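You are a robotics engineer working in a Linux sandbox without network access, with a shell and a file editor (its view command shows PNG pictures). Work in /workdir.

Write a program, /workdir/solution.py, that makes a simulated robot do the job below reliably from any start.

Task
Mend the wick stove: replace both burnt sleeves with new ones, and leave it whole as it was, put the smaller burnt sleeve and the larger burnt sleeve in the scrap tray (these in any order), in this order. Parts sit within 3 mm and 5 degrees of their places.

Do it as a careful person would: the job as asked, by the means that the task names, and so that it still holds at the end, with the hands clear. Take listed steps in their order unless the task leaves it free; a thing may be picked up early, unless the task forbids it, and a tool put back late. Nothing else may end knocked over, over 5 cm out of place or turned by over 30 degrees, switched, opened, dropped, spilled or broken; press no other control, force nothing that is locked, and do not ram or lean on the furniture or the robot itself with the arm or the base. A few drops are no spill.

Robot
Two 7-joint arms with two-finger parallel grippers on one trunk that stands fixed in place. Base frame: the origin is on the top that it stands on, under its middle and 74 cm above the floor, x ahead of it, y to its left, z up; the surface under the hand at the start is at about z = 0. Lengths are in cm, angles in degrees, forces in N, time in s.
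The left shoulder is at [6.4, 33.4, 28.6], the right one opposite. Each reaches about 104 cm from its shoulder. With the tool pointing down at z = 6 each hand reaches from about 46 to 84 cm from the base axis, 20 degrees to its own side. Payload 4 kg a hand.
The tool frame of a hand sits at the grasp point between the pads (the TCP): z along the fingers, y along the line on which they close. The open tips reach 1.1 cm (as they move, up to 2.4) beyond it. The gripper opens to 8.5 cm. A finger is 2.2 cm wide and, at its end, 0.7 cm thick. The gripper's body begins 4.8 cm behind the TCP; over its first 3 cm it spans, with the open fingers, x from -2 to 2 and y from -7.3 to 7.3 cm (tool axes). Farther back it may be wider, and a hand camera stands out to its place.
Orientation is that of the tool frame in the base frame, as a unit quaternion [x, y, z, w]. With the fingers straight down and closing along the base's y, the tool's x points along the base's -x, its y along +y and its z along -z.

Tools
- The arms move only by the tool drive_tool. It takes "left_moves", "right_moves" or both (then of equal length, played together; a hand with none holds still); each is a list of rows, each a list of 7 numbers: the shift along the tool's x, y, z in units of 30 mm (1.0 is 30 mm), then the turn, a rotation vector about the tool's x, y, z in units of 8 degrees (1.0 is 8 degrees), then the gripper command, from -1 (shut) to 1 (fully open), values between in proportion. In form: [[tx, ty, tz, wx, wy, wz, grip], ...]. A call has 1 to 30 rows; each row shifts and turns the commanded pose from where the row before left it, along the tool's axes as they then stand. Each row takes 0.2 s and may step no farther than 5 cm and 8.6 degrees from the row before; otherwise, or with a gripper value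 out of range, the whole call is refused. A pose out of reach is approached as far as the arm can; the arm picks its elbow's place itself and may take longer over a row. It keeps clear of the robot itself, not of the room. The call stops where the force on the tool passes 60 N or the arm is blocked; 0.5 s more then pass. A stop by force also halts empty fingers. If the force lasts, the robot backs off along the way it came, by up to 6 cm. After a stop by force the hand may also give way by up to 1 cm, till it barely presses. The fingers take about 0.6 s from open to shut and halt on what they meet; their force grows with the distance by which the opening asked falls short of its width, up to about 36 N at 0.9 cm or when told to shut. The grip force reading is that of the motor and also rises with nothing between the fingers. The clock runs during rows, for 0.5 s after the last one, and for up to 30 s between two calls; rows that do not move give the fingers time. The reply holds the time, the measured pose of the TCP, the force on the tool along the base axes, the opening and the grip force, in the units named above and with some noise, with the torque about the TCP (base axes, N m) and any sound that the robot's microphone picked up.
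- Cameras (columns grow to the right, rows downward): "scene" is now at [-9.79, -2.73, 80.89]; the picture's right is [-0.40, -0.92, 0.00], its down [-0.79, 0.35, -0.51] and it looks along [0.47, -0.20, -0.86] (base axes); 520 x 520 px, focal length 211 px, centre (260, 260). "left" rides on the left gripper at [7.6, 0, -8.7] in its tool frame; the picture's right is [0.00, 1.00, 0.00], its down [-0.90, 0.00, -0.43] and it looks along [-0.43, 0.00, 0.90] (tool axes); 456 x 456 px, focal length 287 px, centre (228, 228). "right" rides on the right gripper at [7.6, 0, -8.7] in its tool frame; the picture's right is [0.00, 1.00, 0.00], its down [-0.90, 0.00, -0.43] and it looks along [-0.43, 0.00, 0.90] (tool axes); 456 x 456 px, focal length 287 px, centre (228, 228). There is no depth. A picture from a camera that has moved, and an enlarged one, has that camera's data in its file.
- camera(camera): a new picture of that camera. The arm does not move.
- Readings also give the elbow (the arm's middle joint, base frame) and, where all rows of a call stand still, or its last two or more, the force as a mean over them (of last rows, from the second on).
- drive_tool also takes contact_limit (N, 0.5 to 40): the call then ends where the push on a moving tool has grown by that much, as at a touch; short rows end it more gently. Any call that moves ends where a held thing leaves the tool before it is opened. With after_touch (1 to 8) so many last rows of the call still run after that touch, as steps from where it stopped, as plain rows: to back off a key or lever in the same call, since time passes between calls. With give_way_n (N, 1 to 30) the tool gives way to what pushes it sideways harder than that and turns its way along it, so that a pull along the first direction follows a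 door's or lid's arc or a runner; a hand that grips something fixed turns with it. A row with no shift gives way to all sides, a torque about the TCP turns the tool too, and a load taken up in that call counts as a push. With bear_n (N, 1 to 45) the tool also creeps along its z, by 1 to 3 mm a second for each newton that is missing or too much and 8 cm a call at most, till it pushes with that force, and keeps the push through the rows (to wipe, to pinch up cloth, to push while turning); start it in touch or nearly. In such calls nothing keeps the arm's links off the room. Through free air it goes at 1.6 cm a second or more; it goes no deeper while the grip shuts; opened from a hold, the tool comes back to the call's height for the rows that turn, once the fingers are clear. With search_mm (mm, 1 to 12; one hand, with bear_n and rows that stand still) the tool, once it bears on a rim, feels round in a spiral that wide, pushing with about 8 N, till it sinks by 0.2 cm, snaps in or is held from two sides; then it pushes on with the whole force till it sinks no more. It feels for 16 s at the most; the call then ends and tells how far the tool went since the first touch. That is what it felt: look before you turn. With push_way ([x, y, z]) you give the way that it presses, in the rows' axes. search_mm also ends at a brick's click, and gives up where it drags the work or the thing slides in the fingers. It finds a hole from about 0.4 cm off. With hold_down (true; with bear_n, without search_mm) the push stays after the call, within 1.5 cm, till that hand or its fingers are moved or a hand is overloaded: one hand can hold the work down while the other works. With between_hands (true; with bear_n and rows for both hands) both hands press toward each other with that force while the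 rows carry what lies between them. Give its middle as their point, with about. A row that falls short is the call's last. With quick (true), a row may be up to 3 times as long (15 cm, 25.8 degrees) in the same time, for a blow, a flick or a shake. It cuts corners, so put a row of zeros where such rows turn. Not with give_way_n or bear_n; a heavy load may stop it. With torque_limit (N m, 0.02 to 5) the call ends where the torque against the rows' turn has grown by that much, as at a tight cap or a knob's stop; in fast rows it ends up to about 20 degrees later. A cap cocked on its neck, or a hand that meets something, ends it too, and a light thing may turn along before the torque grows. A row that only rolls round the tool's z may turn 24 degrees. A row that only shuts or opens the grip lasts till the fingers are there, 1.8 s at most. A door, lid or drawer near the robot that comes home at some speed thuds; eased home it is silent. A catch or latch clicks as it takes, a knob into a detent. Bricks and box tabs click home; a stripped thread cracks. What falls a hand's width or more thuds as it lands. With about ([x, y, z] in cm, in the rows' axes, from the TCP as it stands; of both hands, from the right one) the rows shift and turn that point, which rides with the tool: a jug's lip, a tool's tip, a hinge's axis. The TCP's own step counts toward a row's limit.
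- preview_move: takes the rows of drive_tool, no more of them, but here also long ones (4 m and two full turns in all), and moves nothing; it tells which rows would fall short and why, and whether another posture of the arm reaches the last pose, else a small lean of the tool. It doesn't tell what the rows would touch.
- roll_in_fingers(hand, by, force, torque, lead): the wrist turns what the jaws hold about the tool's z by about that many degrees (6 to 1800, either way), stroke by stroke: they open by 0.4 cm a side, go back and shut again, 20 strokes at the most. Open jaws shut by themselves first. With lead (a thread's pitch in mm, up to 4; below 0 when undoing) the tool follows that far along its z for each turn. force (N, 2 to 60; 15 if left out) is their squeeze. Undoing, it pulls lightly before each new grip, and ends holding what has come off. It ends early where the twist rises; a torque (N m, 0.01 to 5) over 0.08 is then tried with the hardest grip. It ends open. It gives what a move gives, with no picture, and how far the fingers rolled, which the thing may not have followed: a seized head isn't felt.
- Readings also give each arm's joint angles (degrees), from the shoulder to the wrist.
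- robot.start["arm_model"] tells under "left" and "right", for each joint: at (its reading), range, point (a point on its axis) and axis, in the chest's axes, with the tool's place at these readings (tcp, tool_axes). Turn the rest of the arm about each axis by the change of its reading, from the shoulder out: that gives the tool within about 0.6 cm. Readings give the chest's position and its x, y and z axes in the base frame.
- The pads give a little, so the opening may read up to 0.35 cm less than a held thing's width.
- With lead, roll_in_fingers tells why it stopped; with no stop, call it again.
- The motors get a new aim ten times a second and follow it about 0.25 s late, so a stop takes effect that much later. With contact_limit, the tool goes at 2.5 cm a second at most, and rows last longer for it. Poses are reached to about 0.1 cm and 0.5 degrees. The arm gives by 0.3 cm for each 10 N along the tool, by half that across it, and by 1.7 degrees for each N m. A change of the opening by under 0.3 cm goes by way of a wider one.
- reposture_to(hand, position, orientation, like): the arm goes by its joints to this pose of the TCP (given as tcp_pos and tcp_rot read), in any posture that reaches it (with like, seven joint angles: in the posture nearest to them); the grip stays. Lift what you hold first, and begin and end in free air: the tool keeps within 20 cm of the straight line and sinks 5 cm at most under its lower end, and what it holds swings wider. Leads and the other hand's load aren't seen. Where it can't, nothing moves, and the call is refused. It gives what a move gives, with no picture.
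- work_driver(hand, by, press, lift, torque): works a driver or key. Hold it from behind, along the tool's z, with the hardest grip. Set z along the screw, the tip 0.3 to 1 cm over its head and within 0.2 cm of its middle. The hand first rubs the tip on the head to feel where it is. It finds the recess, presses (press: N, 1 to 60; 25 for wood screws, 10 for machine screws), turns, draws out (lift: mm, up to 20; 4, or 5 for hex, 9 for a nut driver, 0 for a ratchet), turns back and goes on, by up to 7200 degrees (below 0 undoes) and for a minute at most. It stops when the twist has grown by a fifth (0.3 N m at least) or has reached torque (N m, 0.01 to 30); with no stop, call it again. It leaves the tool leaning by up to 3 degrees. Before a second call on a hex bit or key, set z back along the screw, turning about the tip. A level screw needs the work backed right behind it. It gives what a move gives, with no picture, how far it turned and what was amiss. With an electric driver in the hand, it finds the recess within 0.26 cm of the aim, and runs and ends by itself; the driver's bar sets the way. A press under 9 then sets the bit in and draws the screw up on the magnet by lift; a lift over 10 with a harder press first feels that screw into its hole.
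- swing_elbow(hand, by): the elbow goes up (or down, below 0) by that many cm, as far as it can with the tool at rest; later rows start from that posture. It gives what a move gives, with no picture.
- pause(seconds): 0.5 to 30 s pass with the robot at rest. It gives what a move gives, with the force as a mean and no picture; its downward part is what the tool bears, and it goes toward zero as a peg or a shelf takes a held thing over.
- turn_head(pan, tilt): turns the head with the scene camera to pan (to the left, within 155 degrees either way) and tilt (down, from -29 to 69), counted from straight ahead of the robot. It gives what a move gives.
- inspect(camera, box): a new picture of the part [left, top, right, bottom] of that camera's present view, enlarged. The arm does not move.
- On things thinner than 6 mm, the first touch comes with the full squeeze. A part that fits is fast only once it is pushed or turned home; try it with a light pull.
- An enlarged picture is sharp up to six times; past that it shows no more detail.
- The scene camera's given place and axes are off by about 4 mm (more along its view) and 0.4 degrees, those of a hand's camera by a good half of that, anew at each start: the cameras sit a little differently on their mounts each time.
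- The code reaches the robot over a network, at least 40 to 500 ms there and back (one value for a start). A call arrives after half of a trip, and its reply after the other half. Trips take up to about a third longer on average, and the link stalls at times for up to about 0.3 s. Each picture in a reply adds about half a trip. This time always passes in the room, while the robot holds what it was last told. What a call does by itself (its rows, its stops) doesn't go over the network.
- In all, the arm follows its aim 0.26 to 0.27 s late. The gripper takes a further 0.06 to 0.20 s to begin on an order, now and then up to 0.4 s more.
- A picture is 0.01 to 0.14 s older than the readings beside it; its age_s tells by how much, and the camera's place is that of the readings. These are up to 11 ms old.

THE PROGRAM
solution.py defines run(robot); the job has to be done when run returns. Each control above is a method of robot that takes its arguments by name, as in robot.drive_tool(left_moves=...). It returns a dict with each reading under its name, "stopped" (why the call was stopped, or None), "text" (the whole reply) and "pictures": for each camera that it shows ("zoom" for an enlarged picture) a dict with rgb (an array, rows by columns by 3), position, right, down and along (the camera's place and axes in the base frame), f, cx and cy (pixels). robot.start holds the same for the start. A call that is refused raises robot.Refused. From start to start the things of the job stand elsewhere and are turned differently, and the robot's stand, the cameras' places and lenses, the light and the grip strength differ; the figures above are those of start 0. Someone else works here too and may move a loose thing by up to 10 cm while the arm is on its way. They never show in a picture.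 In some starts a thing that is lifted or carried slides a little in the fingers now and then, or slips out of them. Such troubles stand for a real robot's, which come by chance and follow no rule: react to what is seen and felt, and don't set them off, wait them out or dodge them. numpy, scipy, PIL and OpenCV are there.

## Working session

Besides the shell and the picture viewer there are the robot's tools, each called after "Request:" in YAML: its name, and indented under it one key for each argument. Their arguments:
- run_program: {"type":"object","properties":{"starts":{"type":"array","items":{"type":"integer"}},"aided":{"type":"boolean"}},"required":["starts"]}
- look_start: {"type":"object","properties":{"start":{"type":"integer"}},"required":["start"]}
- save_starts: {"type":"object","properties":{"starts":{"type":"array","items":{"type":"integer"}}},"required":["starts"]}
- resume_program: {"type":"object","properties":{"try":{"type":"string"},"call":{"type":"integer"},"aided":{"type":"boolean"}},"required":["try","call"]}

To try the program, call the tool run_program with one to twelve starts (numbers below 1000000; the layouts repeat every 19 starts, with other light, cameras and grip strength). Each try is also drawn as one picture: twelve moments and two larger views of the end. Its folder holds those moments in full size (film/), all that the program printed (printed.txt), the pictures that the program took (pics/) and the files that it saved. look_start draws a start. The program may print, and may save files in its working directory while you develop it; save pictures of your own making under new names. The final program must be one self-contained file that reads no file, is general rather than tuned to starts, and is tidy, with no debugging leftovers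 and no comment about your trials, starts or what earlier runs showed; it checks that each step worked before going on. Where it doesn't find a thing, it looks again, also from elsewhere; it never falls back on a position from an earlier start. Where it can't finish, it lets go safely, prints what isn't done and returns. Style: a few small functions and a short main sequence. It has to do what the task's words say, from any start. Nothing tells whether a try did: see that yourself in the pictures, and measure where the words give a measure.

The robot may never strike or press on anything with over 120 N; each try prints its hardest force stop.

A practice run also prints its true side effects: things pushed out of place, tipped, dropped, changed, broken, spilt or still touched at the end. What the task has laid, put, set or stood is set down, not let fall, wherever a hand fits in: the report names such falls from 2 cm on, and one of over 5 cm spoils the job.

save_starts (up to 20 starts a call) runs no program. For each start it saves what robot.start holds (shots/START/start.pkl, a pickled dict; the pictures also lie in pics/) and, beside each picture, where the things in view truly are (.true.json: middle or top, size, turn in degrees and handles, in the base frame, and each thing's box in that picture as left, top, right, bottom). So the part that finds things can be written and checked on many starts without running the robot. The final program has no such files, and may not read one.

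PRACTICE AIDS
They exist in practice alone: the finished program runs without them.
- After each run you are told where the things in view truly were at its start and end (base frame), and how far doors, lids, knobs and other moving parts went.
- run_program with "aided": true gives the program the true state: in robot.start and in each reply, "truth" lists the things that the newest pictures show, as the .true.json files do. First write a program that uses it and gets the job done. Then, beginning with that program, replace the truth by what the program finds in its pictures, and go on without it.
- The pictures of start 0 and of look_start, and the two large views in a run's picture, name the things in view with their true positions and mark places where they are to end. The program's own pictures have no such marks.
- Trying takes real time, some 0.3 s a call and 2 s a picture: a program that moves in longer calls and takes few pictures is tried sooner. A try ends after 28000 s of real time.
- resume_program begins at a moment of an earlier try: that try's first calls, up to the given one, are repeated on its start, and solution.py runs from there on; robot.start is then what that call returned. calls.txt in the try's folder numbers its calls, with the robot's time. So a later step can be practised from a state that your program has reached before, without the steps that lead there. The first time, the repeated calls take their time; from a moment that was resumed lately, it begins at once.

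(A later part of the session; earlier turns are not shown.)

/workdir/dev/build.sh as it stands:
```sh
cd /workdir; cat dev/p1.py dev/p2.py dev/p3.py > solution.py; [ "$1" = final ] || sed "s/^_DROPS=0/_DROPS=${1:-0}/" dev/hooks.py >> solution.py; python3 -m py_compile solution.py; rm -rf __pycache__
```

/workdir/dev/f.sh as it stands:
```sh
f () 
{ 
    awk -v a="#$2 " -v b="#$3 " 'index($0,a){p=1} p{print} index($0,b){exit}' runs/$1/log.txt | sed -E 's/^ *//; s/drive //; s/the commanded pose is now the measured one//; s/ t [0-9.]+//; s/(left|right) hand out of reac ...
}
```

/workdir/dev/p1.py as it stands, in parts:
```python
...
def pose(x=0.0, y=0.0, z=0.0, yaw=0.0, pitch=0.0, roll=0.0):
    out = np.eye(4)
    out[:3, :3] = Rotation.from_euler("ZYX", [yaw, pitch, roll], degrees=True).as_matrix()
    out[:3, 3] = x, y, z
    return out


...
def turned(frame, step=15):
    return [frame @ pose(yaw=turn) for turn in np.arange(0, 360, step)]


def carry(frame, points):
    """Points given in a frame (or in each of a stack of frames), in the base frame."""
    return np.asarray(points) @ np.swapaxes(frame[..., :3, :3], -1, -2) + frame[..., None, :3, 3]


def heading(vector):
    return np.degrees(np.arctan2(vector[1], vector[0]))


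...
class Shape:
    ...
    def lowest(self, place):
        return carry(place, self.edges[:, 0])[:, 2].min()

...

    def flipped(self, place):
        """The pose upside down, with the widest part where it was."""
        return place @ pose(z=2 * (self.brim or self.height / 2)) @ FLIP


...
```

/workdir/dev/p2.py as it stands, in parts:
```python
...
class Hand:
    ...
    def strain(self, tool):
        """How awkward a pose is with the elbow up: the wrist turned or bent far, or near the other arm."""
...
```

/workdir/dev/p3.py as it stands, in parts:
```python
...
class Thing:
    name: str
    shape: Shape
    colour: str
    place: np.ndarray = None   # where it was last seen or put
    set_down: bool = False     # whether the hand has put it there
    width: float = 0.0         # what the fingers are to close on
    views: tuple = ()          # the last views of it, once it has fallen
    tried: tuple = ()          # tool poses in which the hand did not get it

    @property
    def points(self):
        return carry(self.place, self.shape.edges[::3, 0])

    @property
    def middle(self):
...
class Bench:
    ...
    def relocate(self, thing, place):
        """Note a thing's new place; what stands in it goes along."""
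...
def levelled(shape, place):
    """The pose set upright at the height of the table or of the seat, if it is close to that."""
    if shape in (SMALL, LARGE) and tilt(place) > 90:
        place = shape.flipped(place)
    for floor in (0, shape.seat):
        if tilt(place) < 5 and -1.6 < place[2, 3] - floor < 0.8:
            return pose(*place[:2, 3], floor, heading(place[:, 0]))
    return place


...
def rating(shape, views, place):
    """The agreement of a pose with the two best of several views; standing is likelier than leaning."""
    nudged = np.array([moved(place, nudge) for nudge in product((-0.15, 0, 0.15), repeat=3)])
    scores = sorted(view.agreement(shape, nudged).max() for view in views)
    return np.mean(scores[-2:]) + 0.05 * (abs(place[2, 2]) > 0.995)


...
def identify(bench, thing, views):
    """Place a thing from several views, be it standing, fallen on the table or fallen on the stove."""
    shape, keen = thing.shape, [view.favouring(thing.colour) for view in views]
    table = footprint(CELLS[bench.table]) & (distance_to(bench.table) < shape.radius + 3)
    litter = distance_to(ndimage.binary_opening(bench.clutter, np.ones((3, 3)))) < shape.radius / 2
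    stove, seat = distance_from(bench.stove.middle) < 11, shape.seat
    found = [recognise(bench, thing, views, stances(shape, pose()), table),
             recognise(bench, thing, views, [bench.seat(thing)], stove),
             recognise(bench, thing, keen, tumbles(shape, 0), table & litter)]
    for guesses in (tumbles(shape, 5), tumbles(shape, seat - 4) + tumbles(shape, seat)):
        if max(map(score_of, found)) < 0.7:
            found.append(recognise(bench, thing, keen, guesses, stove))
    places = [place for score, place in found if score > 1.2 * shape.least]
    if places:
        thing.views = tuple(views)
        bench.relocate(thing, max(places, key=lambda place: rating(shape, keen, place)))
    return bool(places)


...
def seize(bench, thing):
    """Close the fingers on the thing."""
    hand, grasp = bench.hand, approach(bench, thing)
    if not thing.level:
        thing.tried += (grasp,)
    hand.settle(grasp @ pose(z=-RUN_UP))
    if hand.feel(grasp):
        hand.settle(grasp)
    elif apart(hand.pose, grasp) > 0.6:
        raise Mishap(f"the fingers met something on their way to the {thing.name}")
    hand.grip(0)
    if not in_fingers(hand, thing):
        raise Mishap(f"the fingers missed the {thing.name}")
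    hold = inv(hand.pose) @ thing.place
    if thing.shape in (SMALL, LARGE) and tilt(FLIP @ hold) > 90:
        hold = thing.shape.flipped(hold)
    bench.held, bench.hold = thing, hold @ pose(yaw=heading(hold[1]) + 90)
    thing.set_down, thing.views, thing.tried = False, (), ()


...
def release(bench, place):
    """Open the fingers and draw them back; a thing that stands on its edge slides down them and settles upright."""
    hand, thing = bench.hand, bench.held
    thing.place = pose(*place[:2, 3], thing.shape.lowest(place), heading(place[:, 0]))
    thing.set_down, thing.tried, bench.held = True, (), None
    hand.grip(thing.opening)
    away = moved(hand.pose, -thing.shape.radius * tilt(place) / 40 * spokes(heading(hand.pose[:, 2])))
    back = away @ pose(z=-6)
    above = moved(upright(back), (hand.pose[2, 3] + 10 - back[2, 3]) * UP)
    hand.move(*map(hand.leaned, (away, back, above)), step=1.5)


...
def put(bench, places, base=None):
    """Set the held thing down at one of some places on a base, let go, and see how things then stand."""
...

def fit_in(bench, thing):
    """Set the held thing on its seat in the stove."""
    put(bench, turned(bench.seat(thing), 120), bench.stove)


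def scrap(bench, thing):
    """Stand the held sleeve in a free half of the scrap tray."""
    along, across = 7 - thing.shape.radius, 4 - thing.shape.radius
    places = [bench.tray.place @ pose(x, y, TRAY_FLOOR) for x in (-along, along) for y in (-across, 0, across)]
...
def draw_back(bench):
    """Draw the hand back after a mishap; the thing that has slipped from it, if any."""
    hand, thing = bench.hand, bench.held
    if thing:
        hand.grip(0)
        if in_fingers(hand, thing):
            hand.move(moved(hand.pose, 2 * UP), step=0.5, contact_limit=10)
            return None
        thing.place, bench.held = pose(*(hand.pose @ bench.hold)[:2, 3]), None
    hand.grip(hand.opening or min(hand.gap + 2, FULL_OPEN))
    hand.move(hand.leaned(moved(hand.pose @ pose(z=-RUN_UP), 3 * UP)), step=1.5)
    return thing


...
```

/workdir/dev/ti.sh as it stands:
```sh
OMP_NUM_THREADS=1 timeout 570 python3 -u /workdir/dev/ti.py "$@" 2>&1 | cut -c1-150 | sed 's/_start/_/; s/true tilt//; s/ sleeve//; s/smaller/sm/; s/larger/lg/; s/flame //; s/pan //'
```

Request:
run_program:
  starts: [19,20,21,22,23,24,25,26,56,75]
  aided: true

```text
start 19: the program ran to its end; ended at 560 s after 251 calls; force stops 0; side effects: none; picture: runs/019_start19/film.png
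truly, at the start (base frame, cm): new sleeve middle [63.6, -35.0, 3.4], turned 158.0 degrees; new sleeve middle [38.3, -52.7, 4.2], turned 116.0 degrees; flame spreader middle [12.0, -10.6, 17.6], turned -45.0 degrees; pan support middle [12.7, -9.9, 20.6], turned -45.0 degrees; burnt sleeve middle [12.0, -10.6, 11.9], turned -45.0 degrees; stove scrap top [32.9, -24.7, 0.4], turned -177.0 degrees; leaflet middle [49.2, -6.3, 13.3], turned -48.0 degrees
truly, at the end (base frame, cm): new sleeve middle [12.1, -10.6, 11.9], turned 174.0 degrees; new sleeve middle [12.0, -10.7, 12.7], turned 145.0 degrees; flame spreader middle [12.0, -10.6, 17.6], turned 120.0 degrees; pan support middle [12.7, -10.0, 20.6], turned -45.0 degrees; burnt sleeve middle [37.6, -26.3, 4.6], turned -52.0 degrees; burnt sleeve middle [28.6, -25.0, 3.8], turned 2.0 degrees; stove scrap top [32.9, -24.7, 0.4], turned -177.0 degrees; leaflet middle [49.2, -6.3, 13.3], turned -48.0 degrees; scrap tray middle [32.9, -24.7, 1.3], turned -177.0 degrees; wick stove body middle [11.9, -10.7, 10.4], turned -45.0 degrees
mishap #140 the larger new sleeve does not come to rest where it should
moved #221 larger burnt sleeve 9.2

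start 20: the program ran to its end; ended at 554 s after 254 calls; force stops 0; side effects: none; picture: runs/019_start20/film.png
truly, at the start (base frame, cm): new sleeve middle [36.3, -56.5, 3.4], turned 1.0 degrees; new sleeve middle [36.8, -21.2, 4.2], turned 97.0 degrees; flame spreader middle [12.0, -10.6, 17.6], turned -45.0 degrees; pan support middle [12.7, -9.9, 20.6], turned -45.0 degrees; burnt sleeve middle [12.0, -10.6, 11.9], turned -45.0 degrees; stove scrap top [60.4, -45.5, 0.4], turned 100.0 degrees; scrap tray middle [60.4, -45.5, 1.3], turned 100.0 degrees
truly, at the end (base frame, cm): new sleeve middle [12.0, -10.5, 11.9], turned 27.0 degrees; new sleeve middle [12.0, -10.5, 12.7], turned 109.0 degrees; flame spreader middle [12.1, -10.5, 17.6], turned -14.0 degrees; pan support middle [12.7, -9.8, 20.6], turned -45.0 degrees; burnt sleeve middle [57.6, -40.8, 4.6], turned -64.0 degrees; burnt sleeve middle [61.3, -49.4, 3.8], turned -145.0 degrees; stove scrap top [60.4, -45.5, 0.4], turned 100.0 degrees; scrap tray middle [60.4, -45.5, 1.3], turned 100.0 degrees; leaflet middle [64.1, -16.6, 13.3], turned -43.0 degrees; lamp oil bottle middle [92.3, -35.0, 10.3], turned -23.0 degrees
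mishap #67 the arm was stopped on its way
found #76 larger burnt sleeve [ 12. -11.  12.] 0 err [-0.2  -0.35 -0.5 ] tilt 11
moved #89 larger burnt sleeve inf
moved #93 larger burnt sleeve inf
slid #98 larger burnt sleeve <0.11 -0.07 0.49|-0.7 -6.1 -1.1>

start 21: the program ran to its end; ended at 599 s after 261 calls; force stops 0; side effects: none; picture: runs/019_start21/film.png
truly, at the start (base frame, cm): new sleeve middle [30.7, -22.4, 3.4], turned -48.0 degrees; new sleeve middle [41.9, -58.8, 4.2], turned 105.0 degrees; flame spreader middle [12.0, -10.6, 17.6], turned -45.0 degrees; pan support middle [12.7, -9.9, 20.6], turned -45.0 degrees; burnt sleeve middle [12.0, -10.6, 11.9], turned -45.0 degrees; stove scrap top [43.5, -37.1, 0.4], turned -59.0 degrees; scrap tray middle [43.5, -37.1, 1.3], turned -59.0 degrees; leaflet middle [63.3, -16.7, 13.3], turned -52.0 degrees
truly, at the end (base frame, cm): new sleeve middle [12.1, -10.6, 11.9], turned -49.0 degrees; flame spreader middle [12.0, -10.6, 17.6], turned -45.0 degrees; pan support middle [12.8, -10.0, 20.6], turned -45.0 degrees; burnt sleeve middle [44.2, -42.2, 4.6], turned -53.0 degrees; burnt sleeve middle [41.5, -33.5, 3.8], turned -62.0 degrees; stove scrap top [43.5, -37.1, 0.4], turned -59.0 degrees; scrap tray middle [43.5, -37.1, 1.3], turned -59.0 degrees; leaflet middle [63.3, -16.7, 13.3], turned -52.0 degrees
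mishap #176 the arm was stopped on its way
found #185 pan support [25. 10.  1.] 0 err [-0.62 -0.65 -0.  ] tilt 0
slid #219 smaller burnt sleeve <-0.04 0.01 -1.34|-1.0 -0.2 0.1>

start 22: the program ran to its end; ended at 541 s after 235 calls; force stops 0; side effects: none; picture: runs/019_start22/film.png
truly, at the start (base frame, cm): new sleeve middle [27.1, -21.6, 3.4], turned 91.0 degrees; new sleeve middle [40.1, -56.6, 4.2], turned 51.0 degrees; flame spreader middle [12.0, -10.6, 17.6], turned -45.0 degrees; pan support middle [12.7, -9.9, 20.6], turned -45.0 degrees; burnt sleeve middle [12.0, -10.6, 11.9], turned -45.0 degrees; stove scrap top [36.2, -35.6, 0.4], turned -150.0 degrees; leaflet middle [62.6, -18.5, 13.3], turned -54.0 degrees; scrap tray middle [36.2, -35.6, 1.3], turned -150.0 degrees
truly, at the end (base frame, cm): new sleeve middle [12.0, -10.6, 11.9], turned 107.0 degrees; flame spreader middle [12.0, -10.6, 17.6], turned -46.0 degrees; pan support middle [12.8, -10.0, 20.6], turned -45.0 degrees; burnt sleeve middle [39.3, -31.1, 4.6], turned -47.0 degrees; burnt sleeve middle [32.6, -37.4, 3.8], turned -30.0 degrees; stove scrap top [36.2, -35.6, 0.4], turned -150.0 degrees; scrap tray middle [36.2, -35.6, 1.3], turned -150.0 degrees; leaflet middle [62.6, -18.5, 13.3], turned -54.0 degrees

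start 23: the program ran to its end; ended at 592 s after 274 calls; force stops 0; side effects: none; picture: runs/019_start23/film.png
truly, at the start (base frame, cm): new sleeve middle [60.0, -39.6, 3.4], turned 119.0 degrees; new sleeve middle [34.4, -19.8, 4.2], turned 39.0 degrees; flame spreader middle [12.0, -10.6, 17.6], turned -45.0 degrees; pan support middle [12.7, -9.9, 20.6], turned -45.0 degrees; burnt sleeve middle [12.0, -10.6, 11.9], turned -45.0 degrees; stove scrap top [32.6, -37.8, 0.4], turned -136.0 degrees; scrap tray middle [32.6, -37.8, 1.3], turned -136.0 degrees; leaflet middle [59.0, -11.1, 13.3], turned -44.0 degrees
truly, at the end (base frame, cm): new sleeve middle [12.0, -10.7, 11.9], turned -135.0 degrees; new sleeve middle [12.1, -10.6, 12.7], turned 56.0 degrees; flame spreader middle [12.0, -10.6, 17.6], turned -44.0 degrees; pan support middle [12.6, -10.0, 20.6], turned -45.0 degrees; burnt sleeve middle [30.1, -42.7, 4.6], turned -60.0 degrees; burnt sleeve middle [35.5, -35.3, 3.8], turned -18.0 degrees; stove scrap top [32.6, -37.8, 0.4], turned -136.0 degrees; scrap tray middle [32.6, -37.8, 1.3], turned -136.0 degrees
mishap #35 the arm was stopped on its way
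found #44 pan support [ 12. -11.  21.] 0 err [-0.7  -0.71  0.  ] tilt 0

start 24: the program ran to its end; ended at 453 s after 205 calls; force stops 0; side effects: none; picture: runs/019_start24/film.png
truly, at the start (base frame, cm): new sleeve middle [45.0, -42.3, 3.4], turned -31.0 degrees; new sleeve middle [53.9, -36.9, 4.2], turned -123.0 degrees; flame spreader middle [12.0, -10.6, 17.6], turned -45.0 degrees; pan support middle [12.7, -9.9, 20.6], turned -45.0 degrees; burnt sleeve middle [12.0, -10.6, 11.9], turned -45.0 degrees; stove scrap top [31.0, -30.1, 0.4], turned 84.0 degrees; leaflet middle [53.7, -6.6, 13.3], turned -45.0 degrees
truly, at the end (base frame, cm): new sleeve middle [12.1, -10.6, 11.9], turned 45.0 degrees; new sleeve middle [12.1, -10.7, 12.7], turned -122.0 degrees; flame spreader middle [12.0, -10.6, 17.6], turned -45.0 degrees; pan support middle [12.7, -10.0, 20.6], turned -45.0 degrees; burnt sleeve middle [32.6, -35.6, 4.6], turned -36.0 degrees; burnt sleeve middle [31.4, -26.3, 3.8], turned 39.0 degrees; stove scrap top [31.0, -30.1, 0.4], turned 84.0 degrees; scrap tray middle [31.0, -30.1, 1.3], turned 84.0 degrees; leaflet middle [53.7, -6.6, 13.3], turned -45.0 degrees

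start 25: the program ran to its end; ended at 449 s after 215 calls; force stops 0; side effects: none; picture: runs/019_start25/film.png
truly, at the start (base frame, cm): new sleeve middle [43.3, -21.1, 3.4], turned -49.0 degrees; new sleeve middle [40.5, -41.3, 4.2], turned 150.0 degrees; flame spreader middle [12.0, -10.6, 17.6], turned -45.0 degrees; pan support middle [12.7, -9.9, 20.6], turned -45.0 degrees; burnt sleeve middle [12.0, -10.6, 11.9], turned -45.0 degrees; stove scrap top [29.3, -30.1, 0.4], turned 6.0 degrees; leaflet middle [62.3, -15.5, 13.3], turned -50.0 degrees; scrap tray middle [29.3, -30.1, 1.3], turned 6.0 degrees
truly, at the end (base frame, cm): new sleeve middle [12.0, -10.6, 11.9], turned 26.0 degrees; new sleeve middle [12.0, -10.6, 12.7], turned 152.0 degrees; flame spreader middle [12.0, -10.7, 17.6], turned -45.0 degrees; pan support middle [12.7, -9.9, 20.6], turned -44.0 degrees; burnt sleeve middle [34.7, -31.3, 4.6], turned -45.0 degrees; burnt sleeve middle [25.3, -29.5, 3.8], turned -69.0 degrees; stove scrap top [29.3, -30.1, 0.4], turned 6.0 degrees; scrap tray middle [29.3, -30.1, 1.3], turned 6.0 degrees; leaflet middle [62.3, -15.5, 13.3], turned -50.0 degrees; wick stove body middle [11.9, -10.7, 10.4], turned -45.0 degrees

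start 26: the program ran to its end; ended at 581 s after 261 calls; force stops 0; side effects: none; picture: runs/019_start26/film.png
truly, at the start (base frame, cm): new sleeve middle [51.8, -35.3, 3.4], turned 69.0 degrees; new sleeve middle [47.0, -59.5, 4.2], turned 37.0 degrees; flame spreader middle [12.0, -10.6, 17.6], turned -45.0 degrees; pan support middle [12.7, -9.9, 20.6], turned -45.0 degrees; burnt sleeve middle [12.0, -10.6, 11.9], turned -45.0 degrees; stove scrap top [28.6, -36.5, 0.4], turned -114.0 degrees; leaflet middle [51.3, -6.4, 13.3], turned -45.0 degrees; scrap tray middle [28.6, -36.5, 1.3], turned -114.0 degrees
truly, at the end (base frame, cm): new sleeve middle [12.0, -10.5, 11.9], turned 69.0 degrees; new sleeve middle [12.1, -10.6, 12.7], turned 69.0 degrees; flame spreader middle [12.0, -10.7, 17.6], turned -45.0 degrees; pan support middle [12.7, -9.9, 20.6], turned -45.0 degrees; burnt sleeve middle [32.3, -32.7, 4.6], turned -70.0 degrees; burnt sleeve middle [27.6, -40.2, 3.8], turned -116.0 degrees; stove scrap top [28.6, -36.5, 0.4], turned -114.0 degrees; scrap tray middle [28.6, -36.5, 1.3], turned -114.0 degrees; leaflet middle [51.3, -6.4, 13.3], turned -45.0 degrees; wick stove body middle [11.9, -10.7, 10.4], turned -45.0 degrees
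mishap #29 the arm was stopped on its way
found #38 pan support [ 12. -10.  22.] 0 err [-0.65 -0.68 -0.03] tilt 0

start 56: the program ran to its end; ended at 520 s after 247 calls; force stops 0; side effects: none; picture: runs/019_start56/film.png
truly, at the start (base frame, cm): new sleeve middle [10.0, 2.3, 3.4], turned -135.0 degrees; new sleeve middle [17.1, -3.8, 4.2], turned -17.0 degrees; flame spreader middle [38.9, 37.5, 17.6], turned -135.0 degrees; pan support middle [39.6, 36.8, 20.6], turned -135.0 degrees; burnt sleeve middle [38.9, 37.5, 12.7], turned -135.0 degrees; burnt sleeve middle [38.9, 37.5, 11.9], turned -135.0 degrees; stove scrap top [24.3, 16.1, 0.4], turned -159.0 degrees; leaflet middle [41.0, -2.7, 13.3], turned -138.0 degrees; wick stove body middle [38.7, 37.6, 10.4], turned -135.0 degrees; scrap tray middle [24.3, 16.1, 1.3], turned -159.0 degrees
truly, at the end (base frame, cm): new sleeve middle [38.9, 37.4, 11.9], turned 87.0 degrees; flame spreader middle [38.7, 37.5, 17.6], turned -150.0 degrees; pan support middle [39.6, 36.8, 20.6], turned -135.0 degrees; burnt sleeve middle [29.0, 18.2, 4.6], turned -127.0 degrees; burnt sleeve middle [20.8, 13.7, 3.8], turned -116.0 degrees; stove scrap top [24.3, 16.1, 0.4], turned -159.0 degrees; scrap tray middle [24.3, 16.1, 1.3], turned -159.0 degrees; leaflet middle [41.0, -2.7, 13.3], turned -138.0 degrees; wick stove body middle [38.7, 37.7, 10.4], turned -135.0 degrees

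start 75: the program ran to its end; ended at 599 s after 234 calls; force stops 0; side effects: none; picture: runs/019_start75/film.png
truly, at the start (base frame, cm): new sleeve middle [10.0, 2.3, 3.4], turned -135.0 degrees; new sleeve middle [17.1, -3.8, 4.2], turned -17.0 degrees; flame spreader middle [38.9, 37.5, 17.6], turned -135.0 degrees; pan support middle [39.6, 36.8, 20.6], turned -135.0 degrees; burnt sleeve middle [38.9, 37.5, 12.7], turned -135.0 degrees; burnt sleeve middle [38.9, 37.5, 11.9], turned -135.0 degrees; stove scrap top [24.3, 16.1, 0.4], turned -159.0 degrees; leaflet middle [41.0, -2.7, 13.3], turned -138.0 degrees; scrap tray middle [24.3, 16.1, 1.3], turned -159.0 degrees; wick stove body middle [38.7, 37.6, 10.4], turned -135.0 degrees
truly, at the end (base frame, cm): new sleeve middle [39.0, 37.5, 11.9], turned -156.0 degrees; flame spreader middle [38.8, 37.5, 17.6], turned -135.0 degrees; pan support middle [39.6, 36.8, 20.6], turned -136.0 degrees; burnt sleeve middle [28.0, 20.0, 4.6], turned -146.0 degrees; burnt sleeve middle [20.7, 13.9, 3.8], turned 173.0 degrees; stove scrap top [24.3, 16.1, 0.4], turned -159.0 degrees; scrap tray middle [24.3, 16.1, 1.3], turned -159.0 degrees; leaflet middle [41.0, -2.7, 13.3], turned -138.0 degrees; wick stove body middle [38.8, 37.6, 10.4], turned -135.0 degrees
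slid #64 larger burnt sleeve <0.38 0.10 0.22|1.0 -3.3 -0.1>
slid #66 larger burnt sleeve <-0.36 0.00 -1.09|-0.5 2.8 -0.1>
slid #109 smaller new sleeve <-0.02 0.02 -1.04|0.7 -0.9 0.1>
```

```bash
cd /workdir; . dev/f.sh; f 019_start19 134 152 200; echo; f 019_start20 62 69 230; echo; f 019_start21 171 177 230; echo;  f 019_start23 31 36 230; echo; f 019_start26 25 30 230
```

```text
#134 <20.1 -12.9 22.4|-16.0 -0.5 0.1> F 0 0 0 gap 5.9 J 48 -2 -6 126 0 57 -71 
#135 <11.8 -10.5 26.6|-13.8 -0.6 -0.0> F -1 0 -1 gap 5.9 J 55 -7 -18 121 -2 66 -86 
< check_hold True larger new sleeve <0.0 -0.0 -4.7|-1.2 0.3 -0.1> 0.8 err [ 0.0 -0.0 -0.01] tilt 0
> lower  <12.0 -10.6 8.5|-15.1 0.0 0.0> 0.30
#137 <11.9 -10.7 14.8|-13.8 -0.2 0.0> F -1 0 0 gap 5.9 J 56 6 -20 136 4 38 -93 3.5
#138 <12.0 -10.6 14.8|-13.8 -0.2 0.0> F 0 0 1 gap 5.9 J 56 6 -20 136 4 38 -93 
#139 <12.1 -10.5 13.9|-13.7 -0.2 -0.1> F 0 -1 0 gap 5.9 J 56 8 -20 137 5 36 -94 3.5 TOUCH
#140 <12.0 -10.5 13.8|-13.8 -0.2 0.0> F -1 0 0 gap 5.9 J 56 8 -20 137 5 36 -94 7 TOUCH
MISHAP the larger new sleeve does not come to rest where it should
> draw_back 
#141 <12.0 -10.5 13.8|-13.8 -0.2 0.0> F -1 0 -2 gap 5.9 J 56 8 -20 137 5 36 -94 
#142 <12.0 -10.5 15.9|-13.8 -0.2 0.0> F 0 -1 -1 gap 5.9 J 56 4 -20 135 3 41 -92 10
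> fit_in  larger new sleeve
> travel  <12.0 -10.5 26.6|-13.8 -0.3 -179.9>
#143 <11.8 -10.5 26.6|-13.8 -0.3 0.3> F 0 -1 -1 gap 5.9 J 53 -8 -19 121 -2 66 -85 
< check_hold True larger new sleeve <0.0 -0.0 -4.7|-0.8 0.4 -0.1> 0.8 err [ 0.0 -0.0  0.02] tilt 0
#145 <11.9 -10.5 26.6|-14.4 -0.3 0.2> F 0 0 0 gap 5.9 J 53 -8 -19 121 -2 66 -85 
> lower  <12.0 -10.6 8.5|-15.1 0.0 0.0> 0.30
#146 <11.9 -10.7 14.8|-14.4 -0.3 0.2> F 0 0 0 gap 5.9 J 55 6 -22 136 4 38 -94 3.5
#147 <12.0 -10.5 14.7|-14.4 -0.3 0.2> F -1 0 -1 gap 5.9 J 55 6 -22 136 4 38 -94 
#148 <12.0 -10.5 14.8|-14.4 -0.3 0.2> F 0 0 -1 gap 5.9 J 54 6 -22 136 4 38 -94 
#149 <12.0 -10.5 13.8|-14.4 -0.3 0.2> F 0 0 -1 gap 5.9 J 55 8 -22 137 5 36 -95 3.5 TOUCH
#150 <12.0 -10.6 13.2|-14.4 -0.3 0.2> F 0 0 0 gap 5.9 J 55 9 -22 138 6 34 -96 7 TOUCH
#151 <12.1 -10.6 13.2|-14.4 -0.3 0.2> F 1 0 0 gap 8.0 J 55 9 -22 138 6 34 -96 
#152 <11.9 -10.5 23.5|-14.4 -0.1 0.0> F -1 0 0 gap 8.0 J 52 -5 -21 125 -2 60 -86 

#62 <12.0 -10.5 13.3|-14.9 -0.1 0.0> F 0 0 0 gap 7.9 J 68 8 -8 138 2 34 -92 3.5
#63 <11.9 -10.5 13.3|-14.9 -0.1 0.0> F 1 1 0 gap 5.8 J 68 8 -8 138 2 34 -92 
#65 <12.0 -10.5 14.7|-15.1 -0.1 0.0> F 0 0 -1 gap 5.8 J 67 6 -8 136 1 38 -91 10
< check_hold True larger burnt sleeve <0.0 0.0 -4.8|0.5 -1.0 0.9> 0.7 err [-0.0  0.0 -0.04] tilt 0
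> set_aside  larger burnt sleeve
> travel  <36.0 -34.0 9.8|-15.6 0.9 179.1>
#67 <16.3 -11.6 26.5|-15.3 0.2 -0.1> F -1 0 0 gap 0.0 J 61 -7 -2 121 0 66 -78  !! stopped in row 9 (right hand): the held thing left the tool; 
MISHAP the arm was stopped on its way
> draw_back 
#68 <16.2 -11.6 26.4|-15.2 0.2 -0.3> F 0 -1 0 gap 0.0 J 61 -7 -3 121 0 66 -78 
#69 <16.2 -11.6 26.4|-15.2 0.2 -0.3> F 0 0 0 gap 2.0 J 61 -7 -3 121 0 66 -78 

#171 <31.1 9.3 2.7|-15.2 0.1 0.1> F -1 0 0 gap 2.8 J 52 46 -10 96 12 39 -84 
#172 <31.0 9.3 2.7|-15.2 -0.2 -0.1> F 1 0 1 gap 0.7 J 53 46 -10 96 12 39 -84 
#174 <31.1 9.3 4.3|-15.3 -0.3 0.0> F 1 0 -3 gap 0.7 J 53 44 -10 96 12 41 -84 10
< check_hold True pan support <-3.1 0.0 -2.7|-0.1 0.2 -0.1> 0.6 err [-0.6 -0.6  0.01] tilt 0
> fit_in  pan support
> travel  <15.0 -11.4 26.3|-15.1 -0.2 -179.9>
#176 <20.9 7.5 8.6|-15.2 -0.3 0.3> F -1 -1 1 gap 0.0 J 63 34 -10 107 9 40 -93  !! stopped in row 8 (right hand): the held thing left the tool; 
MISHAP the arm was stopped on its way
> draw_back 
#177 <20.9 7.4 8.4|-15.2 -0.3 0.2> F -1 0 0 gap 0.0 J 63 34 -10 107 9 40 -93 

#31 <15.0 -11.3 22.2|-15.1 0.5 -0.1> F 0 0 0 gap 0.7 J 39 -3 -26 126 -2 57 -78 
#33 <15.2 -11.3 23.9|-15.1 0.2 -0.1> F 0 1 -3 gap 0.7 J 38 -5 -26 124 -3 60 -78 10
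< check_hold True pan support <-3.1 0.0 -2.7|-0.0 -0.3 -0.1> 0.6 err [-0.7 -0.6  0.02] tilt 0
> set_aside  pan support
> travel  <29.0 11.1 5.5|-15.0 0.3 -179.9>
#35 <13.9 -1.5 25.8|-15.1 0.3 -0.4> F 0 1 0 gap 0.0 J 46 8 -33 109 4 65 -96  !! stopped in row 7 (right hand): the held thing left the tool; 
MISHAP the arm was stopped on its way
> draw_back 
#36 <13.9 -1.6 25.8|-15.1 0.4 -0.4> F 0 1 0 gap 0.0 J 46 8 -33 109 4 65 -95 

#25 <11.2 -7.6 22.2|105.3 0.2 -0.1> F 0 -1 0 gap 0.7 J 80 0 1 124 0 56 27 
#27 <11.1 -7.5 23.7|105.4 -0.1 -0.2> F 1 1 -2 gap 0.7 J 80 -2 1 122 0 59 27 10
< check_hold True pan support <-3.1 -0.0 -2.6|-0.1 -0.3 0.2> 0.6 err [-0.6 -0.6  0.02] tilt 0
> set_aside  pan support
> travel  <19.1 13.9 5.4|105.1 0.3 179.8>
#29 <11.0 3.2 25.7|105.5 0.3 -0.1> F 0 0 1 gap 0.0 J 85 11 4 104 0 66 24  !! stopped in row 7 (right hand): the held thing left the tool; 
MISHAP the arm was stopped on its way
> draw_back 
#30 <10.9 3.2 25.7|105.5 0.2 -0.1> F -1 0 0 gap 0.0 J 85 11 4 104 0 66 24 
```

```bash
cd /workdir; grep -h "MISHAP" runs/01[2-9]*/log.txt | sed 's/^ *//' | sort | uniq -c | sort -rn; python3 - <<'E'
import re,glob,collections
C=collections.Counter()
for f in sorted(glob.glob('/workdir/runs/01[4-9]*/log.txt')):
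    L=open(f).read().split('\n')
    for i,l in enumerate(L):
        if '> fit_in' in l: name=l.split('fit_in')[1].strip()
        if '> lower' in l and l.endswith('0.30'):
            j=i+1; seg=[]
            ind=len(l)-len(l.lstrip())
            while len(L[j])-len(L[j].lstrip())>ind: seg.append(L[j]); j+=1
            k='mishap' if any('MISHAP' in s for s in seg) else 'second' if any(' 7 TOUCH' in s for s in seg) else 'ok'
            C[name,k]+=1
            if k!='ok': print(f[14:-8],name,k,re.findall(r'<(.*?)\|',l),[re.findall(r'<(.*?)\|',s)[0] for s in seg if '<' in s][-3:])
print(C)
E
```

```text
    138 MISHAP the arm was stopped on its way
     11 MISHAP the flame spreader does not come to rest where it should
      7 MISHAP the fingers met something on their way to the smaller burnt sleeve
      7 MISHAP the fingers met something on their way to the flame spreader
      6 MISHAP the pan support sits badly in the fingers
      5 MISHAP there is no room for the hand with the flame spreader
      4 MISHAP there is no room for the hand with the pan support
      4 MISHAP the smaller new sleeve does not come to rest where it should
      4 MISHAP the flame spreader is not to be found
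      4 MISHAP the fingers missed the flame spreader
      3 MISHAP the flame spreader does not keep still
      2 MISHAP the larger new sleeve is not where it seemed to be
      2 MISHAP the larger new sleeve does not come to rest where it should
      1 MISHAP the smaller new sleeve does not keep still
      1 MISHAP the smaller burnt sleeve has shifted on its way
      1 MISHAP the pan support does not go down
014_start13 pan support second ['11.97 -10.71 19.60'] ['14.98 -11.47 23.95', '14.97 -11.42 23.18', '14.96 -11.49 22.36']
014_start15 larger new sleeve second ['12.00 -10.58 8.50'] ['12.10 -10.51 14.89', '12.00 -10.50 13.86', '11.96 -10.50 13.32']
016_start0 pan support second ['11.99 -10.59 19.60'] ['14.91 -11.28 24.22', '14.97 -11.29 23.45', '14.91 -11.29 22.61']
016_start1 larger new sleeve mishap ['12.03 -10.66 8.50'] ['11.94 -10.67 15.17', '12.04 -10.62 14.24', '12.01 -10.59 14.23']
016_start3 larger new sleeve second ['12.34 -10.71 8.50'] ['12.44 -10.76 15.00', '12.41 -10.82 13.91', '12.43 -10.80 13.36']
018_start4 pan support second ['12.04 -10.62 19.60'] ['11.24 -7.71 23.99', '11.09 -7.69 23.18', '11.16 -7.71 22.32']
018_start6 larger new sleeve second ['12.10 -10.57 8.50'] ['11.94 -10.59 14.87', '12.06 -10.53 13.94', '12.05 -10.52 13.30']
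018_start7 larger new sleeve second ['12.08 -10.63 8.50'] ['12.07 -10.53 14.98', '12.08 -10.52 13.97', '12.09 -10.51 13.39']
019_start19 larger new sleeve mishap ['12.04 -10.62 8.50'] ['12.03 -10.61 14.87', '12.15 -10.53 13.96', '12.09 -10.56 13.89']
019_start19 larger new sleeve second ['12.04 -10.62 8.50'] ['12.06 -10.55 14.85', '12.06 -10.56 13.88', '12.09 -10.64 13.28']
019_start20 larger new sleeve second ['12.02 -10.57 8.50'] ['12.06 -10.71 14.99', '12.12 -10.74 14.08', '12.01 -10.66 13.46']
019_start56 pan support second ['38.79 37.61 19.60'] ['41.89 38.24 23.90', '41.88 38.20 23.07', '41.89 38.27 22.30']
Counter({('smaller new sleeve', 'ok'): 26, ('flame spreader', 'ok'): 23, ('larger new sleeve', 'ok'): 18, ('pan support', 'ok'): 17, ('larger new sleeve', 'second'): 6, ('pan support', 'second'): 4, ('larger new sleeve', 'mishap'): 2})
```

```bash
cd /workdir; python3 - <<'E'
import sys; sys.path.insert(0,'/workdir/dev'); from ed import *
sub('p3','''    width: float = 0.0         # what the fingers are to close on
''','''    spin: float = 0.0          # how far its x axis, which follows the grip, has gone round it
    width: float = 0.0         # what the fingers are to close on
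''')
sub('p3','''    bench.held, bench.hold = thing, hold @ pose(yaw=heading(hold[1]) + 90)
    thing.set_down, thing.views, thing.tried = False, (), ()
''','''    spin = heading(hold[1]) + 90
    bench.held, bench.hold = thing, hold @ pose(yaw=spin)
    thing.spin, thing.set_down, thing.views, thing.tried = thing.spin + spin, False, (), ()
''')
fn('p3','fit_in','''
def fit_in(bench, thing):
    """Set the held thing on its seat in the stove; one that came from there, turned as it was if the wrist allows."""
    seat = bench.seat(thing)
    former = thing.shape.turned_like(seat, seat @ pose(yaw=thing.spin))
    restore = thing.shape.brim and not thing.tried and bench.hand.strain(former @ inv(bench.hold)) < 6
    put(bench, [former] if restore else turned(seat, 120), bench.stove)
''')
sub('p1','''    def flipped(self, place):''','''    def turned_like(self, place, other):
        """Of the poses that look the same as place, the one that is turned most like another."""
        return min(turned(place, self.period or 1), key=lambda option: norm(option - other))

    def flipped(self, place):''')
sub('p3','''        thing.views = tuple(views)
        bench.relocate(thing, max(places, key=lambda place: rating(shape, keen, place)))
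''','''        thing.views, place = tuple(views), max(places, key=lambda place: rating(shape, keen, place))
        bench.relocate(thing, place if thing.place is None else shape.turned_like(place, thing.place))
''')
sub('p3','''        thing.place, bench.held = pose(*(hand.pose @ bench.hold)[:2, 3]), None
''','''        thing.place, bench.held = stood(hand.pose @ bench.hold, 0), None
''')
sub('p3','''    thing.place = pose(*place[:2, 3], thing.shape.lowest(place), heading(place[:, 0]))
''','''    thing.place = stood(place, thing.shape.lowest(place))
''')
sub('p3','''            return pose(*place[:2, 3], floor, heading(place[:, 0]))
''','''            return stood(place, floor)
''')
sub('p1','''def carry(frame, points):''','''def stood(frame, height):
    """The pose set upright at some height."""
    return pose(*frame[:2, 3], height, heading(frame[:, 0]))


def carry(frame, points):''')
E
sh dev/build.sh
```

```text
(no output)
```

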